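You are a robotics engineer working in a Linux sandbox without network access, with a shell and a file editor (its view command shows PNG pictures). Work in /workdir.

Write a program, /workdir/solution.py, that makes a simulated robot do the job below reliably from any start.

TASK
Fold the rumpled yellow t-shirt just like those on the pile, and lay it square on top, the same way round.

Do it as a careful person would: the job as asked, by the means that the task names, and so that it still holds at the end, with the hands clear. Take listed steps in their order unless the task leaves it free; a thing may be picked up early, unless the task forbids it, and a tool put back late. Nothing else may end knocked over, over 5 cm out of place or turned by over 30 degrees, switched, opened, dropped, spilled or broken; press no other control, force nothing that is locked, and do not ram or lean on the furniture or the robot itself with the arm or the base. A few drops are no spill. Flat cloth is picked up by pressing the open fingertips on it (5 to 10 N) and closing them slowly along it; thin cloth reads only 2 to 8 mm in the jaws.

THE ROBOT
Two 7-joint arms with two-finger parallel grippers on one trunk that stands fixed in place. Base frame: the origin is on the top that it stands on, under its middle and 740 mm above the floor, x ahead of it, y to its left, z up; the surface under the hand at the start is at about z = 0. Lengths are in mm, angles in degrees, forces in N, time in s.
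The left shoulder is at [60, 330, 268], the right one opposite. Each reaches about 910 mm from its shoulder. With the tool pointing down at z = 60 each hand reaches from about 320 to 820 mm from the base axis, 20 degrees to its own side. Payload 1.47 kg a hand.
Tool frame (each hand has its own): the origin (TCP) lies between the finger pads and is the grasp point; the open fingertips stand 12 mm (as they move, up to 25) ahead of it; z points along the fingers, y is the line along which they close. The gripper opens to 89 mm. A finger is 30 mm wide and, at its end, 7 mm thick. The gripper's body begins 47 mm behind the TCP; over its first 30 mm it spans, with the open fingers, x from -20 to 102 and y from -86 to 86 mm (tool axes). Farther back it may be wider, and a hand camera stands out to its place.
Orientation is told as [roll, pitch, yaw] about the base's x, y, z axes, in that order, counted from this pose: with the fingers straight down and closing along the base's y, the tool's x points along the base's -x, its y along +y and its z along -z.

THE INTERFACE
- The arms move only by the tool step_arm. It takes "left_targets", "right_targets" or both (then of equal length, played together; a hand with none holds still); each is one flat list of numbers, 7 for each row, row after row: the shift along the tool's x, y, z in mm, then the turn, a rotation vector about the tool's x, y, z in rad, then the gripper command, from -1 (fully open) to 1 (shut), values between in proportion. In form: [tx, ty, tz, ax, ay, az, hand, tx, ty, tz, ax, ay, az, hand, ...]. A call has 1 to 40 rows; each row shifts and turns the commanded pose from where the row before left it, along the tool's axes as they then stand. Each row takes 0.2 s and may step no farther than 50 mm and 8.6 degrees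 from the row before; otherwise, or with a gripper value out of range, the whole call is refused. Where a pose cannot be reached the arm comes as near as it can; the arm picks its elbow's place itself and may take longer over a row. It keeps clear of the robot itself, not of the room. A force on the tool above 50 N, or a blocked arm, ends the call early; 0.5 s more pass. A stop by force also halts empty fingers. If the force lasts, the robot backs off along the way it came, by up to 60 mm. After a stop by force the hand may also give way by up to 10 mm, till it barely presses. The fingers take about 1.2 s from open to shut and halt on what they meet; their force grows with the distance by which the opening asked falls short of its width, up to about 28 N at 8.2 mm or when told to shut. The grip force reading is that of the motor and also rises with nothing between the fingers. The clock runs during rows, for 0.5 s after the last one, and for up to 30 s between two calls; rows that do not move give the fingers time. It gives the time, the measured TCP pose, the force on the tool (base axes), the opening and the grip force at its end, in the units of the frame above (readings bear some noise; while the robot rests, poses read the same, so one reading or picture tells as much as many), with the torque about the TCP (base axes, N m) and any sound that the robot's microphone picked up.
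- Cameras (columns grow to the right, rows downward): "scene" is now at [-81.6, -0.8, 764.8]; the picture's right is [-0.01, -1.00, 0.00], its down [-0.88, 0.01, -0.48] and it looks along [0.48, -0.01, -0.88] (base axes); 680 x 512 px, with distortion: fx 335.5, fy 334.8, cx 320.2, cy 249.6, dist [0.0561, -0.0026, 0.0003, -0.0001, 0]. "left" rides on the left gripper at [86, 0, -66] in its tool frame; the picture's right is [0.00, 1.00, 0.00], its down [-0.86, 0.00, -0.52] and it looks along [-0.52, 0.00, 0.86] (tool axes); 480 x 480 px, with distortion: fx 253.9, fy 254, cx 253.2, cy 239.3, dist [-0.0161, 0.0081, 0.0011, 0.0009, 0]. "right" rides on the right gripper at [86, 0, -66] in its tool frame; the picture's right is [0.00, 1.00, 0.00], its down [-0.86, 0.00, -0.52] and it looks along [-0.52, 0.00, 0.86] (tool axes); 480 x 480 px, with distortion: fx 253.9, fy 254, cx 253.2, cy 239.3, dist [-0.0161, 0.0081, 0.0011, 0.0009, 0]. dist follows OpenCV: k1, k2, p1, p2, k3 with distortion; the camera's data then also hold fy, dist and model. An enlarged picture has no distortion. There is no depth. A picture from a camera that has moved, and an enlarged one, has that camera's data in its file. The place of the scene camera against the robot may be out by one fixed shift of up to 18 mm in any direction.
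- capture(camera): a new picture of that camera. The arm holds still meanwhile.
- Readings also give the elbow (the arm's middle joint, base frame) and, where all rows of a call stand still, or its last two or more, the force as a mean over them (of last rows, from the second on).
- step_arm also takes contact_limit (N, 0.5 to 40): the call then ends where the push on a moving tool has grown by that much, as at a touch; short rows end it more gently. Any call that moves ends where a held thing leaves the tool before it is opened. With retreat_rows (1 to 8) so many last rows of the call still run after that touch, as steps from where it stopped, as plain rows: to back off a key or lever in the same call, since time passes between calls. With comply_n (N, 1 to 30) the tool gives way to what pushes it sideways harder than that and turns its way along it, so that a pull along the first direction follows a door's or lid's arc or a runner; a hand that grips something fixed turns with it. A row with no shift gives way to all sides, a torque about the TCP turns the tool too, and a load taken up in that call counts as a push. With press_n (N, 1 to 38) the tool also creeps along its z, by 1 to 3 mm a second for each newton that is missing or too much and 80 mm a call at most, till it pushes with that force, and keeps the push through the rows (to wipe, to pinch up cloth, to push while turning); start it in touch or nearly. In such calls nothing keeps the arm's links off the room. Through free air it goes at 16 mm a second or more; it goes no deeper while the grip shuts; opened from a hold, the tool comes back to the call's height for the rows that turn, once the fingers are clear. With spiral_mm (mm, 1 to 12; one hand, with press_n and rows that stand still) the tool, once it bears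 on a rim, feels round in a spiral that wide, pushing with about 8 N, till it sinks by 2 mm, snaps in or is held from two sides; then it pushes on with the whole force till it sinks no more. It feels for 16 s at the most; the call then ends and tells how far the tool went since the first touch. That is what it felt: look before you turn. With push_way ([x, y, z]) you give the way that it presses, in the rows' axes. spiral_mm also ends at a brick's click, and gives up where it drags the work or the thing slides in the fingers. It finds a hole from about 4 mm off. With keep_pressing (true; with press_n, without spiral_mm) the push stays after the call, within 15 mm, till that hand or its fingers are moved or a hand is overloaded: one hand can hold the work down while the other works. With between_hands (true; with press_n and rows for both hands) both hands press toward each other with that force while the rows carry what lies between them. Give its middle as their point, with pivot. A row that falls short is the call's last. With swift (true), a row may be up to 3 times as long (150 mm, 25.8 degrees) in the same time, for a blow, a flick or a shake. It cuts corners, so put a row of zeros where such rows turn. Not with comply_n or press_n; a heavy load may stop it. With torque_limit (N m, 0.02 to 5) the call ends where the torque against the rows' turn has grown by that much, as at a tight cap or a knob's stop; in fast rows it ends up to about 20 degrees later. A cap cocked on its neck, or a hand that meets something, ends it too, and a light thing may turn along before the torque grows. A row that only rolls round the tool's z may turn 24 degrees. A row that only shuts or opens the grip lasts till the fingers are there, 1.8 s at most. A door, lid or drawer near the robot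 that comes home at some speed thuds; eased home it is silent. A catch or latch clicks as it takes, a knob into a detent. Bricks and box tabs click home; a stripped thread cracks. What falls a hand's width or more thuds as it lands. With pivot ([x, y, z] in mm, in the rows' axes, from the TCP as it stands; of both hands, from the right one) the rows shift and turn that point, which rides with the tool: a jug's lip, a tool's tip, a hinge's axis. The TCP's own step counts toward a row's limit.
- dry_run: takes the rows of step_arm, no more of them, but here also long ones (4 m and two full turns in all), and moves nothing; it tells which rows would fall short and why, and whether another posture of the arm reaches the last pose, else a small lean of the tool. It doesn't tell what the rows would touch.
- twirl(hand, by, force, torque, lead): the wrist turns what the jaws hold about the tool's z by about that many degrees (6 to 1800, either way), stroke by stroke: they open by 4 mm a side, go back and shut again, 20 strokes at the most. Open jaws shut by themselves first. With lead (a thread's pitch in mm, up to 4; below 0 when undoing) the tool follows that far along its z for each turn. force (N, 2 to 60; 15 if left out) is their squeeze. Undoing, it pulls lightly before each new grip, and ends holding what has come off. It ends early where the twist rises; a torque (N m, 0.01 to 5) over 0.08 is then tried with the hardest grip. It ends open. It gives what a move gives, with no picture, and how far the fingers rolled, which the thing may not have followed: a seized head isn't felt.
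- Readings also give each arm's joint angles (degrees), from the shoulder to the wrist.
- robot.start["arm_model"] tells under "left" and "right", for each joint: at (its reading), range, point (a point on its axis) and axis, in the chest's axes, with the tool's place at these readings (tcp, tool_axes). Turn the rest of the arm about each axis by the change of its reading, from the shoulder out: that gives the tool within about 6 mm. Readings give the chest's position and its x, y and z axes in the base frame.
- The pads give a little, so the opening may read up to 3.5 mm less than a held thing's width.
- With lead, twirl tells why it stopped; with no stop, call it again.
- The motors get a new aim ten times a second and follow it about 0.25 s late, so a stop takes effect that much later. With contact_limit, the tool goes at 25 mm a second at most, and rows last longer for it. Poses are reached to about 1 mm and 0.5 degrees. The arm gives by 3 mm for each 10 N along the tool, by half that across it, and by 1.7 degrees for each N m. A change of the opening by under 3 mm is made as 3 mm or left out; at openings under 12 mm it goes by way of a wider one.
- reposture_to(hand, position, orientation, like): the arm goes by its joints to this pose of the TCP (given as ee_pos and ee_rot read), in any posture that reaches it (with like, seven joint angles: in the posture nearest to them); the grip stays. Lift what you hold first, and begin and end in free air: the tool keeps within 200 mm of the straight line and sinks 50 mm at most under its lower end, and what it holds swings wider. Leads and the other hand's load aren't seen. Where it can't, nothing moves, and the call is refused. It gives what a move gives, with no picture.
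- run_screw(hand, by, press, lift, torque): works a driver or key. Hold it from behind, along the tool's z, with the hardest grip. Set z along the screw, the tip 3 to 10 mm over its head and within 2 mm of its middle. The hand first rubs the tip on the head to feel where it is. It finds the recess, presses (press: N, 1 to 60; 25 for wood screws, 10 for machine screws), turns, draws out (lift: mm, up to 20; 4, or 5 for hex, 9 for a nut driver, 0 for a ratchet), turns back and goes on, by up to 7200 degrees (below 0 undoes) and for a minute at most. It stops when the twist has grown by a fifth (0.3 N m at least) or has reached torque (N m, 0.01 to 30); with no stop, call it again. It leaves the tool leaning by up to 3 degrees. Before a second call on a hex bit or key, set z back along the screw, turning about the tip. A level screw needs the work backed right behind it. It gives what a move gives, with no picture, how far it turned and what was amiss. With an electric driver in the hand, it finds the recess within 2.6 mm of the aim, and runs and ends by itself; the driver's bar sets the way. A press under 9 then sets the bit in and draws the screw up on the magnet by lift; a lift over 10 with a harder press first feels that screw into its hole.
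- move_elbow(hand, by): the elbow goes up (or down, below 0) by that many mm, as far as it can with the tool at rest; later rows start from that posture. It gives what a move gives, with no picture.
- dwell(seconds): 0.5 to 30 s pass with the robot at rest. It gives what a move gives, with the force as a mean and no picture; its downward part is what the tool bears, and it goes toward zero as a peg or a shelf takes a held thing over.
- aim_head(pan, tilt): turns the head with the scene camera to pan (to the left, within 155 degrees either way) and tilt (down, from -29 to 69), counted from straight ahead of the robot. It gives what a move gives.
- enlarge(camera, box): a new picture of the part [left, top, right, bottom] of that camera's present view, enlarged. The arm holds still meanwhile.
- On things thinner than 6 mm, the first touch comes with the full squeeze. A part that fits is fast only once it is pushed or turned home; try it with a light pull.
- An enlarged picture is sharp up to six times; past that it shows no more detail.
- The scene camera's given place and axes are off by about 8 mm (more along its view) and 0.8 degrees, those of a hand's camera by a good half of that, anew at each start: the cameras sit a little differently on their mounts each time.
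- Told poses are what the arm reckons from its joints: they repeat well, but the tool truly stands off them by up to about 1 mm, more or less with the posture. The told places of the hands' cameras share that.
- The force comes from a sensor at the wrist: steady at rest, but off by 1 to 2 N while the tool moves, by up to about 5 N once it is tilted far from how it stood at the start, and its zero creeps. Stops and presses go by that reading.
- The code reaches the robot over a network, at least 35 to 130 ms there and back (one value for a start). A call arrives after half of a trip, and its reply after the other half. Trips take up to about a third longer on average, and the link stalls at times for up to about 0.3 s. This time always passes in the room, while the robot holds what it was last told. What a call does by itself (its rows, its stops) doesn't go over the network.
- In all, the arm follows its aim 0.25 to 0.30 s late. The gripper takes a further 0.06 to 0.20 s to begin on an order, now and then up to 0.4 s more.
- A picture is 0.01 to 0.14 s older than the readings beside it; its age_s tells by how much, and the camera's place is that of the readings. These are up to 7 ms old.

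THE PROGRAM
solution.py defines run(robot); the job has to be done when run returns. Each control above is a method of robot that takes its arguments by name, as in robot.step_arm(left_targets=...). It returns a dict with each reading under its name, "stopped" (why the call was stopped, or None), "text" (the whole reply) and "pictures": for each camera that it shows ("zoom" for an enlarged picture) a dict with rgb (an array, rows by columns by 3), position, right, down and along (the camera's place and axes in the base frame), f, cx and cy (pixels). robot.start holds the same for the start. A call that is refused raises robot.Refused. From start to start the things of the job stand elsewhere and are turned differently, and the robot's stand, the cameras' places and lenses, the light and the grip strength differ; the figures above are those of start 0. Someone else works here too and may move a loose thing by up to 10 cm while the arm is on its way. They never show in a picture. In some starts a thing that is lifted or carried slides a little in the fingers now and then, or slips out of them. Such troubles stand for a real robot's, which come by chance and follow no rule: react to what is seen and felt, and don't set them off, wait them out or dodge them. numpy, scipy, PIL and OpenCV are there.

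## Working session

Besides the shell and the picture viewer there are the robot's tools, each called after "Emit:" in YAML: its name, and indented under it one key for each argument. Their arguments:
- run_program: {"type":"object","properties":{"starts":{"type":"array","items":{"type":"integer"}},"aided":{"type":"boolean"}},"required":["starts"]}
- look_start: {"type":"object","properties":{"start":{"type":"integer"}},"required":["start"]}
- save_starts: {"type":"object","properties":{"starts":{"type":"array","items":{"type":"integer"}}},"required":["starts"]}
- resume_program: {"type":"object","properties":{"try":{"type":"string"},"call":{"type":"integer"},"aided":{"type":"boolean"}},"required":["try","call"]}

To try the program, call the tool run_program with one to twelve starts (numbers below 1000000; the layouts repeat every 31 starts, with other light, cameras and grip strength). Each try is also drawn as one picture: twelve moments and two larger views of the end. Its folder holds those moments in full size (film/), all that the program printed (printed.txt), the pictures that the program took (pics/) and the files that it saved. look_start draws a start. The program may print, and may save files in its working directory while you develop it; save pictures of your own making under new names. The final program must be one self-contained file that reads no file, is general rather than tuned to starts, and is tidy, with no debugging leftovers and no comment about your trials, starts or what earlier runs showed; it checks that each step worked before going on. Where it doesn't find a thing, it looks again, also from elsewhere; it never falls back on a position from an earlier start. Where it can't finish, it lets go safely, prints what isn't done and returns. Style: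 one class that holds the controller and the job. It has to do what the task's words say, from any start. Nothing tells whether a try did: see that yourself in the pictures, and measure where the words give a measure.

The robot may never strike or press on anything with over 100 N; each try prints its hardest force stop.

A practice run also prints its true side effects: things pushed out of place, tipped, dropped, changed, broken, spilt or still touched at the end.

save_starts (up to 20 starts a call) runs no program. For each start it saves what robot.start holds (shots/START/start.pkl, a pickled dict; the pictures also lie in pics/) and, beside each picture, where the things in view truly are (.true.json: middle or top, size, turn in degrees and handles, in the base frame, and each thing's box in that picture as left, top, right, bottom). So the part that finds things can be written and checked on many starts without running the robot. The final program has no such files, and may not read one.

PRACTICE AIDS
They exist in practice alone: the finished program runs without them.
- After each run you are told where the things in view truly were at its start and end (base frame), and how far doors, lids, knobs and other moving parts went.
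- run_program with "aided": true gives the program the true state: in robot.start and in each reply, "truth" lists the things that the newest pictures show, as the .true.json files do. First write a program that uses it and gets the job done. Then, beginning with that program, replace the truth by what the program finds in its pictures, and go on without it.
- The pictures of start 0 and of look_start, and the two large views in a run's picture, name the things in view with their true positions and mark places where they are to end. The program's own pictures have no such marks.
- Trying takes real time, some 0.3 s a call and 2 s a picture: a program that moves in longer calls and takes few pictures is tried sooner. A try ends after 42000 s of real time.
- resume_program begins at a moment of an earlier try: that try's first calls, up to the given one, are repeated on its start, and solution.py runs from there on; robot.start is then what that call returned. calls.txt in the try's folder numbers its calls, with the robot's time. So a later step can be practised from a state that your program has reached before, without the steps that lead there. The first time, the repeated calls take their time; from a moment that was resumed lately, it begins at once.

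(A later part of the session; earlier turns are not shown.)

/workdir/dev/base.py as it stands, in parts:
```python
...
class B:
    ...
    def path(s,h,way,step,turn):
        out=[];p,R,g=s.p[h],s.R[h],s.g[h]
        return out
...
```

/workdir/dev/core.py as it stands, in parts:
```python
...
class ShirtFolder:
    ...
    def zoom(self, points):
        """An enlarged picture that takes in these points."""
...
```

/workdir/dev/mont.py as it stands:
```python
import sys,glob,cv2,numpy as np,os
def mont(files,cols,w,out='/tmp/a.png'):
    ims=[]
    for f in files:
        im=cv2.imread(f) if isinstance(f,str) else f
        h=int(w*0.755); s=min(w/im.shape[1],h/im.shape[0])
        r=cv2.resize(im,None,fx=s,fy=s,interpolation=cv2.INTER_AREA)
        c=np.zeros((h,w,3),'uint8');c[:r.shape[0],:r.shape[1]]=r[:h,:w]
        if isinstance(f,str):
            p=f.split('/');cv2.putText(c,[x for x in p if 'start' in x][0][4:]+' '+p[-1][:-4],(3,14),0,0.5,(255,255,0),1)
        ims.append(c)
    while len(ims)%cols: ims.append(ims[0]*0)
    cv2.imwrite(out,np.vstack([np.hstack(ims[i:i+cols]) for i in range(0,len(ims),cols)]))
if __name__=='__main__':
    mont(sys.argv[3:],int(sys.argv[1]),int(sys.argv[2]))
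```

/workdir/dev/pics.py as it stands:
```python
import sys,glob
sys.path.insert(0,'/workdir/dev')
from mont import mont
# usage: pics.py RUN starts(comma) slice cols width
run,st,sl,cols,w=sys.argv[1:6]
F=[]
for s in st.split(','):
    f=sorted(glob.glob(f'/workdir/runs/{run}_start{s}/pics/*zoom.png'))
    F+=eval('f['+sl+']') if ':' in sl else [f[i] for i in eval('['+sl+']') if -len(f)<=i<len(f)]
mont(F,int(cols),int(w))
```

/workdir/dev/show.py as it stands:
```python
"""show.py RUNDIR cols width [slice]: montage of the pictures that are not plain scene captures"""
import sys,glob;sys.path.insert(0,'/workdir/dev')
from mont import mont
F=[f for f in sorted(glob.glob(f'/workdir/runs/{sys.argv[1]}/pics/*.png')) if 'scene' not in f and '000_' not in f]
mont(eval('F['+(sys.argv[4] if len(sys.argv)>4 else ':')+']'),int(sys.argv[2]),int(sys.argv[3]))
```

```bash
cd /workdir; cut -c1-170 runs/013_start30/log.txt | tail -42; python3 dev/show.py 013_start30 3 660 1:
```

```text
     r [651, 170, 33, 26, -4, -45, 0] at [649.3, 170.9, 30.8] miss 3.2 F [-0.3, -0.4, 2.7] w 3.6 11.1 q [44, 76, 14, 37, -54, 63, 44]
     l [282, 215, 31, -5, -4, -45, 0] at [280.7, 216.8, 27.6] miss 4.3 F [-0.3, -0.2, 0.0] w 4.0 27.8 q [49, -4, -53, 167, 65, 46, -68]
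t=256.7  rows=3 
     l [281, 217, 36, -5, -4, -45, 24] at [280.1, 216.5, 36.8] miss 0.9 F [0.1, 0.0, -0.1] w 23.9 0.1 q [47, -9, -52, 168, 60, 44, -63]
     r [649, 171, 39, 26, -4, -45, 24] at [649.0, 170.1, 35.7] miss 3.8 F [-0.2, -0.2, 0.8] w 23.5 0.1 q [44, 75, 14, 37, -54, 63, 44]
t=258.0  rows=3 
     l [284, 248, 68, -5, -4, -45, 24] at [282.8, 249.2, 68.4] miss 1.5 F [0.1, -0.2, 0.0] w 23.9 0.1 q [34, -21, -51, 169, 37, 47, -50]
     r [624, 180, 72, 26, -4, -45, 24] at [622.8, 179.7, 71.1] miss 1.8 F [-0.5, 0.2, -0.2] w 23.5 0.1 q [45, 70, 16, 40, -52, 68, 42]
t=261.2 {'swift': True} rows=8 
     l [370, 340, 330, 0, 0, 0, 50] at [368.5, 340.6, 329.8] miss 1.6 F [-0.2, 0.1, -0.1] w 50.0 0.1 q [10, -34, -9, 130, -5, 83, 3]
     r [370, -340, 330, 0, 0, 0, 50] at [371.4, -339.3, 331.6] miss 2.2 F [-0.2, 0.0, 0.2] w 50.0 0.0 q [-6, -33, 3, 130, 2, 83, -4]
zoom ([[662.0, 128.0, 2.0], [661.0, 62.0, 2.0], [334.0, 187.0, 4.0], [305.0, 94.0, 8.0]], [242.0, 127.0, 2.0], 0.5)
dump L02
edges
[-74. -76. -77. -78. -80. -81. -81. -82. -81. -83. -86. -89. -89.]
[96. 96. 97. 95. 96. 95. 95. 94. 92. 91. 92. 92. 93.]
cross 132.78892932222232 40.20025974484447
t=265.0 {'swift': True} rows=10 
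     r [452, 54, 34, -95, 2, 18, 50] at [451.2, 53.3, 33.9] miss 1.5 F [-0.1, 0.0, 0.5] w 50.0 0.1 q [13, 30, 29, 123, -2, 19, 133]
     l [462, 167, 34, 85, -2, -18, 50] at [460.4, 165.9, 34.5] miss 2.1 F [-0.1, 0.4, 0.6] w 50.0 0.1 q [9, 13, 8, 138, 34, 29, 72]
t=273.4 {'press_n': 7} rows=9 
     r [452, 54, 34, -95, 2, 18, 0] at [453.2, 56.8, 31.6] miss 3.7 F [-1.3, -0.4, 7.3] w 7.6 21.3 q [14, 30, 28, 122, -2, 18, 134]
     l [460, 166, 34, 85, -2, -18, 0] at [461.9, 163.5, 31.9] miss 3.7 F [0.3, -0.1, 7.4] w 6.3 13.4 q [9, 14, 9, 138, 35, 28, 71]
t=276.3  rows=7 
     r [382, 58, 248, -95, 2, 18, 0] at [382.1, 57.1, 245.2] miss 3.3 F [-0.1, 1.3, 0.0] w 6.7 19.5 q [7, -5, 38, 123, 19, 49, 129]
     l [393, 175, 248, 85, -2, -18, 0] at [393.4, 174.6, 244.7] miss 3.7 F [-0.3, -1.1, -0.5] w 6.3 12.8 q [8, -23, 6, 139, 23, 64, 89]
zoom ([[390.0, 139.0, 28.0], [381.0, 87.0, 27.0], [394.0, 147.0, 70.0], [377.0, 101.0, 60.0]], [366.0, 109.0, 32.0], 0.11)
t=281.2  rows=16 
     r [434, 54, 43, -95, 12, 17, 0] at [433.7, 53.0, 43.3] miss 0.9 F [-0.2, 1.2, 1.5] w 6.7 19.9 q [21, 24, 21, 131, -20, 7, 154]
     l [464, 168, 38, 85, -41, -14, 0] at [463.9, 168.1, 38.7] miss 1.0 F [-0.7, -0.7, 0.5] w 5.2 27.6 q [6, 39, 6, 98, 18, 82, 88]
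t=282.5  rows=3 
     l [464, 168, 48, 85, -41, -14, 30] at [463.7, 168.3, 48.7] miss 0.6 F [-0.3, 0.3, 0.1] w 30.4 0.2 q [6, 38, 6, 98, 18, 84, 88]
     r [434, 54, 48, -95, 12, 17, 30] at [433.7, 52.2, 48.4] miss 1.6 F [-0.2, -0.1, 0.4] w 30.0 0.0 q [20, 23, 22, 131, -20, 8, 153]
t=284.6  rows=3 
     l [493, 178, 81, 85, -41, -14, 30] at [493.2, 177.3, 81.4] miss 1.3 F [-0.5, 0.1, 0.0] w 30.4 0.2 q [5, 40, 5, 89, 17, 91, 89]
     r [425, 41, 90, -95, 12, 17, 30] at [424.8, 39.7, 90.4] miss 1.0 F [-0.3, 0.1, 0.2] w 30.0 0.1 q [12, 15, 31, 135, -11, 13, 147]
t=287.5 {'swift': True} rows=7 
     l [370, 340, 330, 0, 0, 0, 50] at [369.5, 340.3, 331.1] miss 1.2 F [-0.2, 0.3, -0.3] w 50.0 0.1 q [0, -33, -2, 130, -1, 83, -1]
     r [370, -340, 330, 0, 0, 0, 50] at [369.8, -339.6, 330.8] miss 0.9 F [-0.3, 0.1, 0.4] w 49.6 0.0 q [7, -33, -6, 130, -4, 83, 2]
zoom ([[275.0, 151.0, 5.0], [286.0, 84.0, 9.0], [310.0, 150.0, 13.0], [289.0, 107.0, 17.0]], [262.0, 111.0, 2.0], 0.28)
dump L03
bundle [364.6 117.  178. ] [224. 196.]
```

View /tmp/a.png

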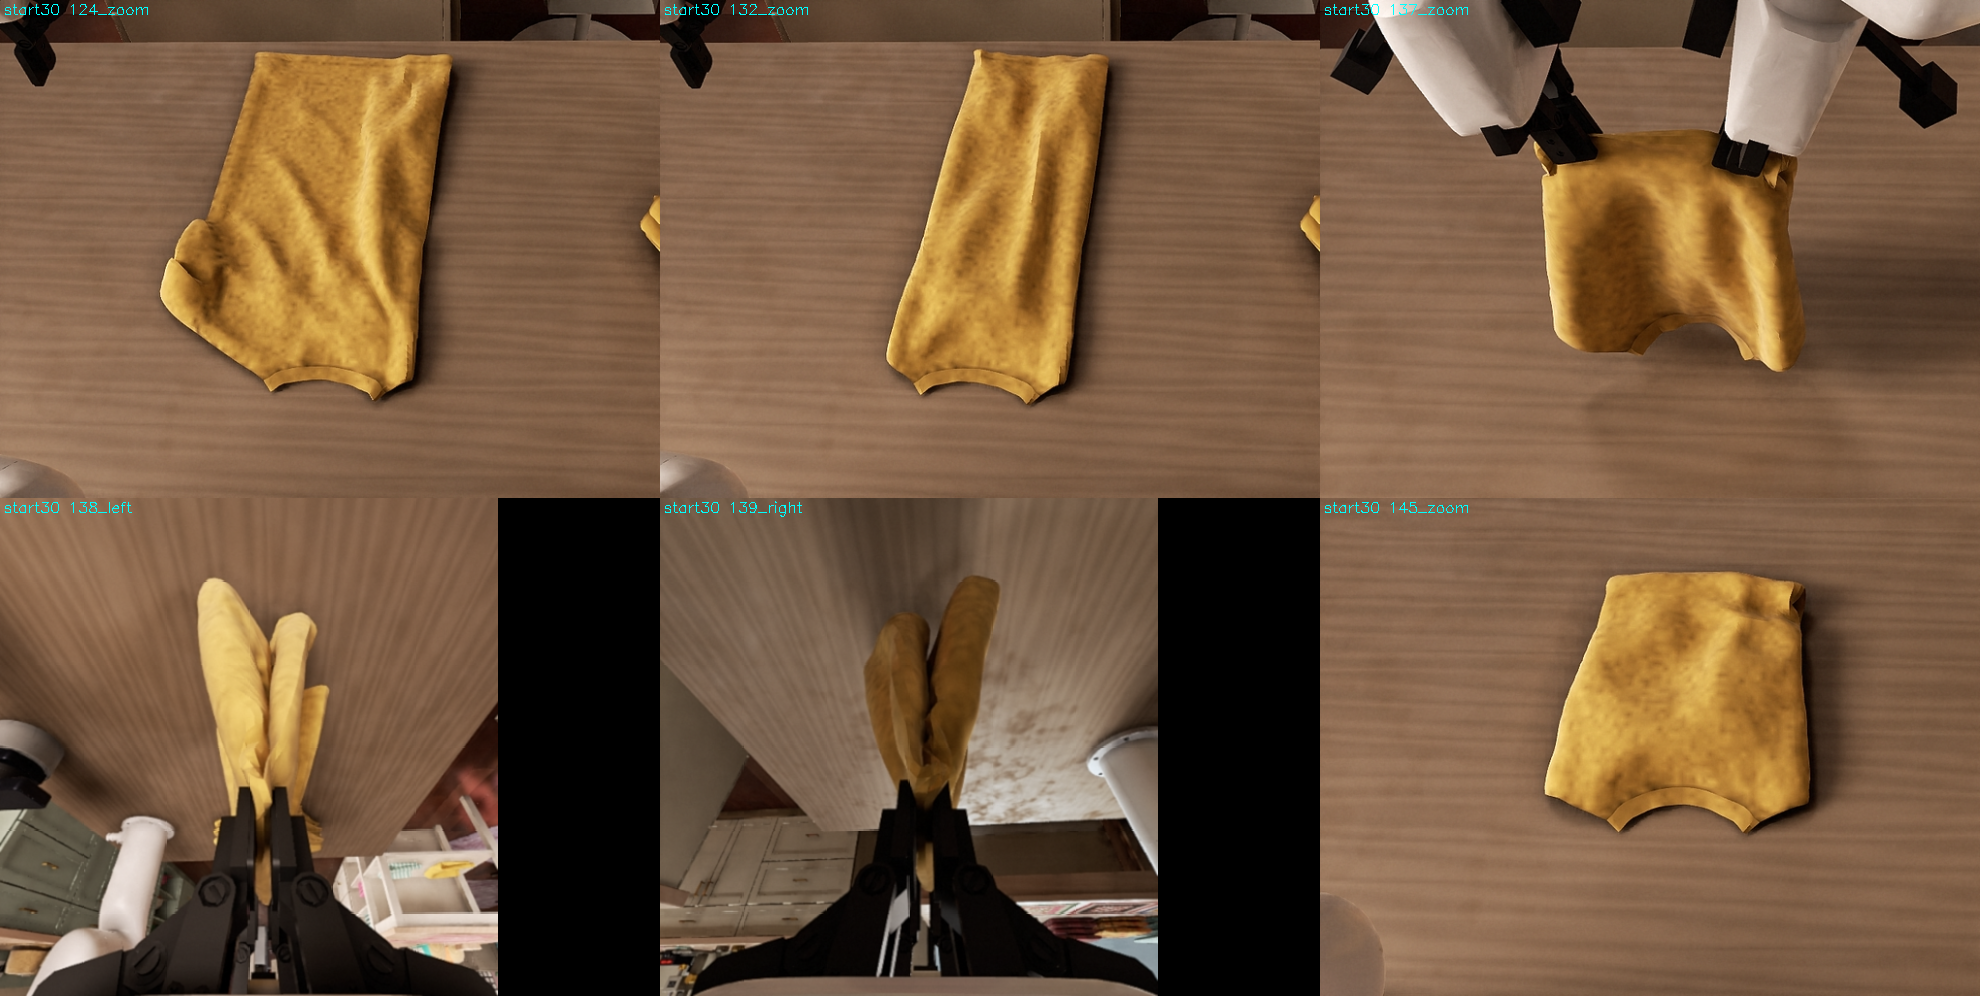

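```bash
cd /workdir
for s in 2 4 7 8 15 18 22 23 25 30; do echo "== $s"; grep "^hanging\|^match\|^flat\|^Start\|^take" runs/009_start$s/log.txt | cut -c1-150; done; python3 dev/pics.py 009 2,4,7,8,15,18,22,23,25,30 4,5,7 6 330
```

```text
== 2
take {'right': [274.0, 269.0, 30.0, -73.0, -0.0, 0.0, 50.0]} 286
Starting over: a hand did not get to its place.
take {'right': [327.0, 193.0, 30.0, -42.0, -0.0, 0.0, 50.0]} 271
take {'left': [340.0, 93.0, 30.0, -73.0, -0.0, 0.0, 50.0]} 26
hanging 465 228.0 0
match [ 356.  382. -117.] 476 {'hem': 1, 'sleeve': 0, 'cuff': 0, 'any': 1} {'left': np.float64(4.953139673734775), 'right': np.float64(413.65945805944
take {'left': [476.0, 300.0, 30.0, 23.0, 0.0, 0.0, 50.0]} 44
hanging 452 294.0 0
match [ 404.  341. -121.] 431 {'hem': 1, 'sleeve': 0, 'cuff': 0, 'any': 1} {'left': np.float64(-11.151213016920643), 'right': np.float64(407.042367754
take {'right': [523.0, 264.0, 30.0, 30.0, 0.0, 0.0, 50.0]} 273
hanging 313 447.0 5139
Starting over: a hand did not get to its place.
== 4
take {'right': [269.0, 235.0, 30.0, -42.0, -0.0, 0.0, 50.0]} 275
take {'left': [409.0, 75.0, 30.0, -76.0, -0.0, 0.0, 50.0]} 27
hanging 466 255.0 0
match [ 415.  403. -115.] 446 {'hem': 1, 'sleeve': 0, 'cuff': 0, 'any': 1} {'left': np.float64(-3.070816545520323), 'right': np.float64(415.0849915453
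take {'left': [537.0, 330.0, 30.0, 29.0, 0.0, 0.0, 50.0]} 45
hanging 461 300.0 0
match [ 373.  395. -109.] 444 {'hem': 1, 'sleeve': 0, 'cuff': 1, 'any': 1} {'left': np.float64(-19.72854920504612), 'right': np.float64(409.8614449446
take {'right': [500.0, 333.0, 28.0, 46.0, 0.0, 0.0, 50.0]} 271
hanging 319 456.0 5337
flat [218. 143. -20.] 197 0.937 0.0
take {'left': [290.0, 261.0, 30.0, -65.0, -0.0, 0.0, 50.0], 'right': [192.0, 7.0, 30.0, 25.0, -0.0, -0.0, 50.0]} 263
hanging 293 393.0 5400
flat [181. 139. -26.] 280 0.895 0.0
take {'left': [281.0, 249.0, 30.0, -70.0, -0.0, 0.0, 50.0], 'right': [193.0, -10.0, 30.0, 19.0, -0.0, -0.0, 50.0]} 263
Starting over: the shirt does not lie flat.
take {'right': [188.0, -2.0, 30.0, 24.0, -0.0, -0.0, 50.0]} 258
take {'left': [376.0, 135.0, 30.0, -73.0, -0.0, 0.0, 50.0]} 26
hanging 497 243.0 0
match [ 380.  429. -129.] 131 {'hem': 0, 'sleeve': 0, 'cuff': 0, 'any': 1} {'left': np.float64(13.084794991838741), 'right': np.float64(392.3523579787
take {'left': [476.0, 315.0, 30.0, 27.0, 0.0, 0.0, 50.0]} 45
hanging 422 312.0 0
match [356.  -6. 105.] 472 {'hem': 0, 'sleeve': 1, 'cuff': 0, 'any': 1} {'left': np.float64(439.86175808258474), 'right': np.float64(37.57719712900396
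take {'right': [482.0, 355.0, 27.0, 49.0, 0.0, 0.0, 50.0]} 265
hanging 301 483.0 1395
match [213. -93.  59.] 30 {'hem': 0, 'sleeve': 0, 'cuff': 0, 'any': 1} {'left': np.float64(444.2170733456379), 'right': np.float64(148.01484880473214)
take {'right': [630.0, 129.0, 30.0, -3.0, 0.0, -0.0, 50.0]} 278
hanging 487 315.0 0
match [104. 104.  32.] 306 {'hem': 0, 'sleeve': 1, 'cuff': 0, 'any': 1} {'left': np.float64(394.2430411123026), 'right': np.float64(66.51056981782642)
take {'right': [509.0, 88.0, 30.0, -31.0, 0.0, -0.0, 50.0]} 278
== 7
take {'right': [252.0, 181.0, 30.0, -61.0, -0.0, 0.0, 50.0]} 249
take {'left': [354.0, 66.0, 30.0, -97.0, 0.0, 0.0, 50.0]} 29
hanging 424 234.0 0
match [ 505.  339. -112.] 400 {'hem': 1, 'sleeve': 0, 'cuff': 1, 'any': 1} {'left': np.float64(23.546577001815585), 'right': np.float64(412.2453571960
take {'left': [628.0, 273.0, 30.0, 28.0, 0.0, 0.0, 50.0]} 45
hanging 454 309.0 0
match [ 384.  370. -109.] 444 {'hem': 1, 'sleeve': 0, 'cuff': 0, 'any': 1} {'left': np.float64(-16.88425857417682), 'right': np.float64(409.7682268229
take {'right': [511.0, 308.0, 29.0, 42.0, 0.0, 0.0, 50.0]} 240
hanging 321 441.0 6102
flat [233. 103. -17.] -35 0.87 0.0
take {'left': [304.0, 170.0, 30.0, -62.0, -0.0, 0.0, 50.0], 'right': [212.0, -39.0, 30.0, 28.0, -0.0, -0.0, 50.0]} 229
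hanging 270 327.0 6138
Starting over: the hands do not hold the hem's corners.
take {'right': [291.0, 58.0, 30.0, 64.0, -0.0, -0.0, 50.0]} 229
take {'left': [396.0, 142.0, 30.0, 55.0, 0.0, 0.0, 50.0]} 40
hanging 468 225.0 0
match [ 515.  241. -151.] 385 {'hem': 1, 'sleeve': 0, 'cuff': 0, 'any': 1} {'left': np.float64(37.823712574464054), 'right': np.float64(266.5837070377
take {'left': [569.0, 107.0, 30.0, -14.0, 0.0, -0.0, 50.0]} 47
hanging 299 429.0 18
match [172.  81.  34.] 136 {'hem': 0, 'sleeve': 0, 'cuff': 0, 'any': 1} {'left': np.float64(197.28367072691583), 'right': np.float64(-5.39817220445202
take {'right': [566.0, 75.0, 30.0, 119.0, 0.0, -0.0, 50.0]} 233
hanging 443 348.0 0
match [523. 142. 167.] 288 {'hem': 1, 'sleeve': 0, 'cuff': 0, 'any': 1} {'left': np.float64(235.399165609796), 'right': np.float64(211.11954481552308)
take {'right': [517.0, 271.0, 30.0, 32.0, 0.0, 0.0, 50.0]} 240
hanging 312 372.0 5985
flat [229. 117. -14.] -148 0.754 0.0
take {'left': [294.0, 187.0, 30.0, -60.0, -0.0, 0.0, 50.0], 'right': [227.0, -57.0, 30.0, 31.0, -0.0, -0.0, 50.0]} 228
hanging 270 372.0 2880
flat [223.  74. -10.] 28 0.818 0.0
take {'left': [269.0, 226.0, 30.0, -55.0, -0.0, 0.0, 50.0], 'right': [227.0, -42.0, 30.0, 35.0, -0.0, -0.0, 50.0]} 228
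Starting over: the shirt does not lie flat.
== 8
take {'right': [399.0, 25.0, 30.0, 123.0, 0.0, -0.0, 50.0]} 35
take {'left': [289.0, -81.0, 31.0, -76.0, -0.0, 0.0, 50.0]} 27
hanging 446 228.0 0
match [440. -41. 154.] 339 {'hem': 2, 'sleeve': 0, 'cuff': 0, 'any': 1} {'left': np.float64(278.8188799520322), 'right': np.float64(86.16415819364617)
take {'left': [488.0, 96.0, 30.0, 23.0, 0.0, 0.0, 50.0], 'right': [393.0, -178.0, 30.0, 81.0, -0.0, -0.0, 50.0]} 44
hanging 323 450.0 0
flat [642.  -7. 172.] 279 0.823 0.0
take {'left': [644.0, 136.0, 30.0, 38.0, 0.0, 0.0, 50.0], 'right': [639.0, -161.0, 30.0, -52.0, 0.0, -0.0, 50.0]} 40
hanging 333 453.0 0
flat [638.  -3. 172.] 194 0.824 0.0
take {'left': [633.0, 136.0, 30.0, 37.0, 0.0, 0.0, 50.0], 'right': [641.0, -157.0, 30.0, -53.0, 0.0, -0.0, 50.0]} 40
Starting over: the shirt does not lie flat.
take {'right': [636.0, 139.0, 30.0, 32.0, 0.0, 0.0, 50.0]} 84
take {'left': [407.0, 37.0, 30.0, -129.0, 0.0, 0.0, 50.0]} 40
hanging 539 315.0 0
match [ 217. -151.   40.] 610 {'hem': 0, 'sleeve': 1, 'cuff': 1, 'any': 1} {'left': np.float64(370.8682875635109), 'right': np.float64(30.120128516708
take {'right': [613.0, -115.0, 31.0, -34.0, 0.0, -0.0, 50.0]} 43
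hanging 532 339.0 0
match [628.  32. 186.] 766 {'hem': 2, 'sleeve': 0, 'cuff': 0, 'any': 1} {'left': np.float64(261.40143023162835), 'right': np.float64(319.5909988964986
take {'left': [595.0, 169.0, 30.0, -130.0, 0.0, 0.0, 50.0], 'right': [637.0, -115.0, 30.0, -34.0, 0.0, -0.0, 50.0]} 43
hanging 316 471.0 0
flat [644.   0. 173.] 693 0.997 0.0
take {'left': [635.0, 143.0, 30.0, 38.0, 0.0, 0.0, 50.0], 'right': [622.0, -138.0, 30.0, -52.0, 0.0, -0.0, 50.0]} 40
hanging 310 447.0 0
flat [652.  -4. 178.] 691 0.983 0.0
take {'left': [636.0, 138.0, 30.0, 43.0, 0.0, 0.0, 50.0], 'right': [636.0, -144.0, 30.0, -47.0, 0.0, -0.0, 50.0]} 40
Starting over: the shirt does not lie flat.
== 15
take {'right': [248.0, -32.0, 30.0, 102.0, 0.0, -0.0, 50.0]} 29
take {'left': [304.0, -98.0, 30.0, -85.0, -0.0, 0.0, 50.0]} 27
hanging 439 237.0 0
match [ 431.  175. -113.] 418 {'hem': 1, 'sleeve': 0, 'cuff': 1, 'any': 1} {'left': np.float64(-0.423946826873987), 'right': np.float64(395.3887066789
take {'left': [556.0, 102.0, 30.0, 23.0, 0.0, 0.0, 50.0]} 44
hanging 437 306.0 0
match [188. 194. -46.] 322 {'hem': 0, 'sleeve': 1, 'cuff': 0, 'any': 1} {'left': np.float64(80.5412513604358), 'right': np.float64(391.48706246624283)
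take {'right': [583.0, 115.0, 30.0, 34.0, 0.0, 0.0, 50.0]} 39
hanging 317 429.0 4734
match [ 506.  -38. -185.] 215 {'hem': 1, 'sleeve': 0, 'cuff': 0, 'any': 1} {'left': np.float64(327.50486205702083), 'right': np.float64(300.4091411262
take {'right': [468.0, -173.0, 30.0, -73.0, 0.0, -0.0, 50.0]} 37
hanging 529 291.0 0
Starting over: the hands do not hold the hem's corners.
take {'right': [340.0, 112.0, 30.0, 10.0, -0.0, -0.0, 50.0]} 20
take {'left': [367.0, 19.0, 30.0, -124.0, 0.0, 0.0, 50.0]} 36
hanging 497 288.0 0
match [ 206. -180.   48.] 461 {'hem': 0, 'sleeve': 1, 'cuff': 1, 'any': 1} {'left': np.float64(393.19535443420943), 'right': np.float64(32.72130213524
take {'right': [587.0, -89.0, 30.0, 147.0, 0.0, -0.0, 50.0]} 44
hanging 443 345.0 0
match [ 159. -140.   42.] 353 {'hem': 0, 'sleeve': 1, 'cuff': 0, 'any': 1} {'left': np.float64(330.49636893632606), 'right': np.float64(35.47477571661
take {'right': [566.0, -89.0, 30.0, -27.0, 0.0, -0.0, 50.0]} 45
hanging 520 252.0 0
match [ 460. -145.  138.] 163 {'hem': 0, 'sleeve': 0, 'cuff': 0, 'any': 1} {'left': np.float64(305.04405404755914), 'right': np.float64(-35.5836996048
take {'right': [544.0, -27.0, 30.0, 8.0, 0.0, 0.0, 50.0]} 47
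hanging 368 315.0 0
match [  19. -182.   40.] 199 {'hem': 0, 'sleeve': 1, 'cuff': 0, 'any': 1} {'left': np.float64(387.5016258909537), 'right': np.float64(152.92015630606
take {'right': [421.0, -149.0, 30.0, -39.0, 0.0, -0.0, 50.0]} 42
hanging 527 228.0 0
match [ 477. -148.  139.] 187 {'hem': 1, 'sleeve': 0, 'cuff': 0, 'any': 1} {'left': np.float64(311.7036691316935), 'right': np.float64(-29.56765052380
take {'right': [558.0, -28.0, 30.0, 7.0, 0.0, 0.0, 50.0]} 47
== 18
take {'left': [222.0, 184.0, 30.0, -65.0, -0.0, 0.0, 50.0]} 26
take {'right': [335.0, 104.0, 30.0, 100.0, 0.0, -0.0, 50.0]} 54
hanging 438 273.0 0
match [382. -65. 121.] 348 {'hem': 1, 'sleeve': 0, 'cuff': 1, 'any': 1} {'left': np.float64(375.6428567533002), 'right': np.float64(9.575362220732472)
take {'right': [490.0, 26.0, 31.0, -11.0, 0.0, -0.0, 50.0]} 68
hanging 427 300.0 0
match [ 309.  292. -139.] 138 {'hem': 0, 'sleeve': 0, 'cuff': 0, 'any': 1} {'left': np.float64(13.371216675696452), 'right': np.float64(289.4966497275
take {'left': [499.0, 7.0, 30.0, -21.0, 0.0, -0.0, 50.0]} 40
hanging 280 453.0 27
match [ 40. -38.  27.] 116 {'hem': 0, 'sleeve': 0, 'cuff': 0, 'any': 1} {'left': np.float64(175.0926450549758), 'right': np.float64(52.32355222304934)
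take {'left': [491.0, -51.0, 30.0, -14.0, 0.0, -0.0, 50.0]} 45
hanging 432 345.0 6669
match [ 222. -128.   79.] 293 {'hem': 0, 'sleeve': 1, 'cuff': 1, 'any': 1} {'left': np.float64(409.3766250341148), 'right': np.float64(-15.32705942355
take {'left': [504.0, 153.0, 30.0, 8.0, 0.0, 0.0, 50.0]} 44
hanging 544 267.0 0
match [30. 51. 24.] 326 {'hem': 0, 'sleeve': 1, 'cuff': 0, 'any': 1} {'left': np.float64(355.53694983878404), 'right': np.float64(131.0926333220393)}
take {'left': [411.0, -19.0, 30.0, -57.0, 0.0, -0.0, 50.0]} 52
Starting over: the shirt's hem did not come free.
take {'right': [288.0, -124.0, 31.0, 83.0, -0.0, -0.0, 50.0]} 52
take {'left': [358.0, 42.0, 30.0, -127.0, 0.0, 0.0, 50.0]} 38
hanging 502 279.0 0
match [54. 24. 20.] 391 {'hem': 0, 'sleeve': 1, 'cuff': 0, 'any': 1} {'left': np.float64(353.5241941210253), 'right': np.float64(106.12236078654946)}
take {'right': [434.0, -77.0, 30.0, 120.0, 0.0, -0.0, 50.0]} 56
hanging 512 342.0 0
match [ 509.   90. -183.] 625 {'hem': 2, 'sleeve': 0, 'cuff': 0, 'any': 1} {'left': np.float64(247.5138668327864), 'right': np.float64(309.90399674357
take {'left': [495.0, 229.0, 30.0, -139.0, 0.0, 0.0, 50.0], 'right': [497.0, -53.0, 30.0, 139.0, 0.0, -0.0, 50.0]} 70
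hanging 300 450.0 72
flat [584.  40. 182.] 670 0.995 0.0
take {'left': [569.0, 178.0, 30.0, 47.0, 0.0, 0.0, 50.0], 'right': [575.0, -91.0, 30.0, -43.0, 0.0, -0.0, 50.0]} 151
== 22
take {'right': [183.0, 115.0, 30.0, -58.0, -0.0, 0.0, 50.0]} 56
take {'left': [299.0, -11.0, 30.0, -56.0, -0.0, 0.0, 50.0]} 25
hanging 464 225.0 0
match [ 481.  285. -106.] 505 {'hem': 1, 'sleeve': 0, 'cuff': 1, 'any': 1} {'left': np.float64(-4.856597407030872), 'right': np.float64(409.4120428599
take {'left': [613.0, 227.0, 30.0, 32.0, 0.0, 0.0, 50.0]} 115
hanging 452 309.0 0
match [ 379.  229. -121.] 451 {'hem': 1, 'sleeve': 0, 'cuff': 0, 'any': 1} {'left': np.float64(-7.690085803711959), 'right': np.float64(408.9778390117
take {'right': [494.0, 151.0, 30.0, 27.0, 0.0, 0.0, 50.0]} 42
hanging 294 453.0 3006
flat [153. -17.  10.] -177 0.816 0.0
take {'left': [155.0, 57.0, 31.0, -35.0, -0.0, 0.0, 50.0], 'right': [190.0, -154.0, 31.0, 56.0, -0.0, -0.0, 50.0]} 174
hanging 276 423.0 5292
flat [154.  16.   3.] 368 0.988 0.0
take {'left': [177.0, 138.0, 30.0, -42.0, -0.0, 0.0, 50.0], 'right': [180.0, -126.0, 30.0, 48.0, -0.0, -0.0, 50.0]} 27
Starting over: the shirt does not lie flat.
take {'right': [176.0, -126.0, 30.0, 51.0, -0.0, -0.0, 50.0]} 27
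take {'left': [284.0, 111.0, 30.0, -71.0, -0.0, 0.0, 50.0]} 26
hanging 544 270.0 36
match [92. 12. 29.] 554 {'hem': 0, 'sleeve': 1, 'cuff': 1, 'any': 1} {'left': np.float64(370.6418102658729), 'right': np.float64(34.626004438317594)}
take {'right': [486.0, -30.0, 30.0, 129.0, 0.0, -0.0, 50.0]} 38
hanging 526 342.0 0
match [518.  75. 171.] 693 {'hem': 2, 'sleeve': 0, 'cuff': 0, 'any': 1} {'left': np.float64(295.94596106221485), 'right': np.float64(304.4093636164291
take {'left': [525.0, 213.0, 30.0, 33.0, 0.0, 0.0, 50.0], 'right': [489.0, -66.0, 30.0, -51.0, 0.0, -0.0, 50.0]} 49
hanging 311 438.0 5004
flat [144.  12.   6.] 319 0.919 0.0
take {'left': [205.0, 161.0, 30.0, -39.0, -0.0, 0.0, 50.0], 'right': [201.0, -121.0, 30.0, 50.0, -0.0, -0.0, 50.0]} 27
hanging 286 381.0 5670
flat [172.   6.  -0.] 212 0.915 0.0
take {'left': [194.0, 140.0, 30.0, -46.0, -0.0, 0.0, 50.0], 'right': [186.0, -136.0, 30.0, 45.0, -0.0, -0.0, 50.0]} 27
Starting over: the shirt does not lie flat.
== 23
take {'right': [266.0, -26.0, 31.0, -24.0, -0.0, 0.0, 50.0]} 27
take {'left': [419.0, -11.0, 30.0, -110.0, 0.0, 0.0, 50.0]} 608
hanging 464 318.0 0
match [ 515. -237.  175.] 575 {'hem': 2, 'sleeve': 0, 'cuff': 0, 'any': 1} {'left': np.float64(293.279443798158), 'right': np.float64(252.766290577886
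take {'left': [509.0, -93.0, 30.0, -146.0, 0.0, 0.0, 50.0], 'right': [480.0, -371.0, 30.0, 121.0, 0.0, -0.0, 50.0]} 623
hanging 307 435.0 3240
flat [ 271. -221.    4.] 261 0.921 0.0
take {'left': [307.0, -86.0, 30.0, -41.0, -0.0, 0.0, 50.0], 'right': [328.0, -356.0, 30.0, 49.0, -0.0, -0.0, 50.0]} 601
hanging 297 375.0 4032
flat [ 244. -181.    6.] 360 0.927 0.0
take {'left': [275.0, -47.0, 30.0, -39.0, -0.0, 0.0, 50.0], 'right': [328.0, -327.0, 30.0, 51.0, -0.0, -0.0, 50.0]} 601
Starting over: the shirt does not lie flat.
take {'right': [322.0, -323.0, 30.0, 61.0, -0.0, -0.0, 50.0]} 25
take {'left': [361.0, 20.0, 30.0, -98.0, 0.0, 0.0, 50.0]} 606
hanging 496 237.0 0
match [  67. -374.   43.] 432 {'hem': 0, 'sleeve': 1, 'cuff': 1, 'any': 1} {'left': np.float64(394.82467701514656), 'right': np.float64(62.30844460740
take {'right': [458.0, -318.0, 30.0, -38.0, 0.0, -0.0, 50.0]} 46
hanging 468 351.0 0
match [ 549. -179. -181.] 484 {'hem': 2, 'sleeve': 0, 'cuff': 0, 'any': 1} {'left': np.float64(308.71064387271537), 'right': np.float64(301.6024290908
take {'left': [533.0, -58.0, 30.0, -151.0, 0.0, 0.0, 50.0], 'right': [532.0, -326.0, 30.0, -45.0, 0.0, -0.0, 50.0]} 620
hanging 281 414.0 3096
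flat [ 286. -208.   14.] 96 0.914 0.0
take {'left': [283.0, -81.0, 31.0, -31.0, -0.0, 0.0, 50.0], 'right': [334.0, -328.0, 30.0, 58.0, -0.0, -0.0, 50.0]} 602
hanging 281 426.0 6345
flat [ 274. -179.   15.] 294 0.956 0.0
take {'left': [268.0, -63.0, 30.0, -30.0, -0.0, 0.0, 50.0], 'right': [324.0, -327.0, 31.0, 60.0, -0.0, -0.0, 50.0]} 602
Starting over: the shirt does not lie flat.
== 25
take {'right': [329.0, 107.0, 31.0, -71.0, -0.0, 0.0, 50.0]} 401
take {'left': [360.0, 78.0, 30.0, -45.0, -0.0, 0.0, 50.0]} 24
hanging 396 258.0 0
match [ 394.  337. -114.] 363 {'hem': 1, 'sleeve': 0, 'cuff': 1, 'any': 1} {'left': np.float64(34.81892705022022), 'right': np.float64(392.07808264322
take {'left': [521.0, 270.0, 30.0, 30.0, 0.0, 0.0, 50.0]} 45
hanging 445 297.0 0
match [ 398.  336. -110.] 448 {'hem': 1, 'sleeve': 0, 'cuff': 0, 'any': 1} {'left': np.float64(-12.325958861163741), 'right': np.float64(398.810360730
take {'right': [524.0, 271.0, 30.0, 35.0, 0.0, 0.0, 50.0]} 394
hanging 329 429.0 3006
flat [244. 134. -16.] 122 0.947 0.0
take {'left': [303.0, 259.0, 30.0, -61.0, -0.0, 0.0, 50.0], 'right': [229.0, 3.0, 31.0, 29.0, -0.0, -0.0, 50.0]} 380
hanging 282 441.0 4239
flat [250. 111. -10.] 144 0.979 0.0
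take {'left': [291.0, 231.0, 31.0, -55.0, -0.0, 0.0, 50.0], 'right': [242.0, -29.0, 30.0, 35.0, -0.0, -0.0, 50.0]} 380
Starting over: the shirt does not lie flat.
take {'right': [228.0, -16.0, 30.0, 1.0, -0.0, -0.0, 50.0]} 374
take {'left': [350.0, 132.0, 30.0, -67.0, -0.0, 0.0, 50.0]} 26
hanging 508 261.0 0
match [92. 53. 36.] 564 {'hem': 0, 'sleeve': 1, 'cuff': 1, 'any': 1} {'left': np.float64(358.70696711280925), 'right': np.float64(61.49876401403522)}
take {'right': [491.0, 65.0, 30.0, 140.0, 0.0, -0.0, 50.0]} 391
hanging 518 351.0 0
match [531. 206. 180.] 612 {'hem': 2, 'sleeve': 0, 'cuff': 0, 'any': 1} {'left': np.float64(300.7053108410906), 'right': np.float64(300.1530884845947)
take {'left': [518.0, 340.0, 31.0, 38.0, 0.0, 0.0, 50.0], 'right': [530.0, 64.0, 31.0, -37.0, 0.0, -0.0, 50.0]} 401
hanging 340 456.0 5040
flat [231. 159.  -7.] 294 0.94 0.0
take {'left': [298.0, 282.0, 30.0, -52.0, -0.0, 0.0, 50.0], 'right': [236.0, 42.0, 30.0, 38.0, -0.0, -0.0, 50.0]} 379
hanging 289 390.0 3249
flat [224. 109.  -4.] 625 1.0 0.0
take {'left': [257.0, 234.0, 31.0, -50.0, -0.0, 0.0, 50.0], 'right': [228.0, -34.0, 30.0, 40.0, -0.0, -0.0, 50.0]} 379
Starting over: the shirt does not lie flat.
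== 30
take {'right': [285.0, 229.0, 31.0, -40.0, -0.0, 0.0, 50.0]} 211
take {'left': [368.0, -4.0, 31.0, -45.0, -0.0, 0.0, 50.0]} 24
hanging 459 243.0 0
match [ 388.  284. -116.] 464 {'hem': 1, 'sleeve': 0, 'cuff': 1, 'any': 1} {'left': np.float64(3.1028655820224884), 'right': np.float64(408.9225784681
take {'left': [508.0, 207.0, 30.0, 26.0, 0.0, 0.0, 50.0]} 45
hanging 448 315.0 0
match [ 388.  268. -109.] 454 {'hem': 1, 'sleeve': 0, 'cuff': 1, 'any': 1} {'left': np.float64(-11.717244455100548), 'right': np.float64(408.446017681
take {'right': [522.0, 213.0, 30.0, 32.0, 0.0, 0.0, 50.0]} 213
hanging 304 441.0 2538
flat [237. -61.  10.] 3 0.865 0.0
take {'left': [222.0, 85.0, 30.0, -35.0, -0.0, 0.0, 50.0], 'right': [266.0, -154.0, 30.0, 55.0, -0.0, -0.0, 50.0]} 199
hanging 260 357.0 1773
Starting over: the hands do not hold the hem's corners.
take {'right': [311.0, 258.0, 30.0, -62.0, -0.0, 0.0, 50.0]} 223
take {'left': [474.0, 76.0, 30.0, 35.0, 0.0, 0.0, 50.0]} 38
hanging 524 306.0 0
match [126.  -6.  37.] 581 {'hem': 0, 'sleeve': 1, 'cuff': 1, 'any': 1} {'left': np.float64(355.05264742247107), 'right': np.float64(39.08782753110607
take {'right': [522.0, 8.0, 30.0, 136.0, 0.0, -0.0, 50.0]} 211
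hanging 527 333.0 0
match [547. 164. 187.] 663 {'hem': 2, 'sleeve': 0, 'cuff': 0, 'any': 1} {'left': np.float64(247.8957488567915), 'right': np.float64(316.5027450262772)
take {'left': [510.0, 299.0, 30.0, 58.0, 0.0, 0.0, 50.0], 'right': [559.0, 20.0, 31.0, 151.0, 0.0, -0.0, 50.0]} 218
hanging 316 456.0 0
flat [669.  98. 175.] 739 0.997 0.0
```

View /tmp/a.png

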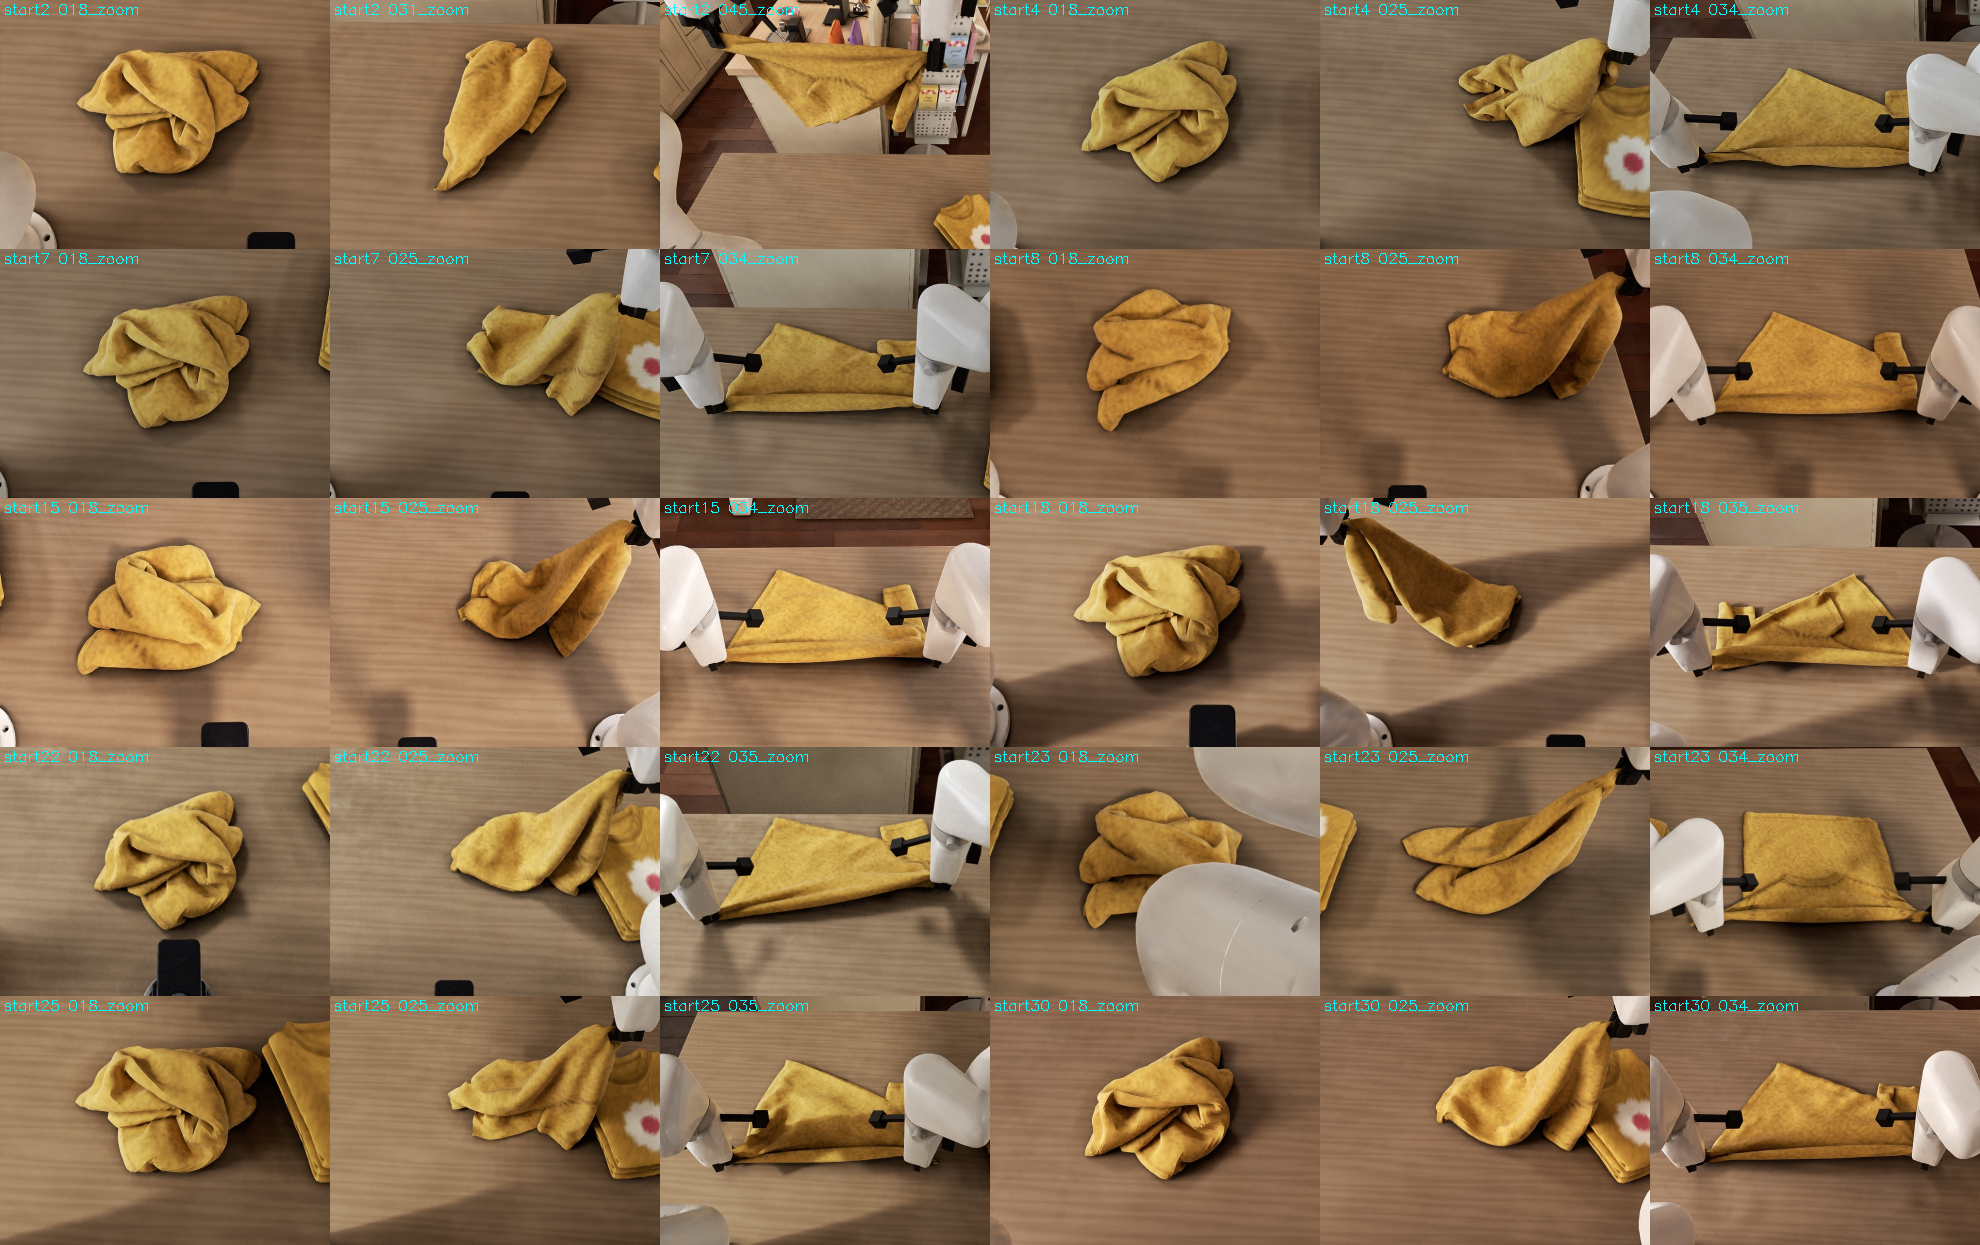

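```bash
cd /workdir; python3 - <<'EOF'
import sys,glob,re
sys.path.insert(0,'dev')
from mont import mont
F=[]
for s in (8,18,22,23,25,30):
    L=open(f'runs/009_start{s}/log.txt').read().splitlines(); z=-1; hits=[]
    Z=sorted(glob.glob(f'runs/009_start{s}/pics/*zoom.png'))
    for l in L:
        if l.startswith('zoom'): z+=1
        if l.startswith('match') and "'hem': 2" in l: hits.append(z)
    z=hits[-1]; F+=Z[z-4:z+2]
mont(F,6,333)
EOF
```

```text
(no output)
```

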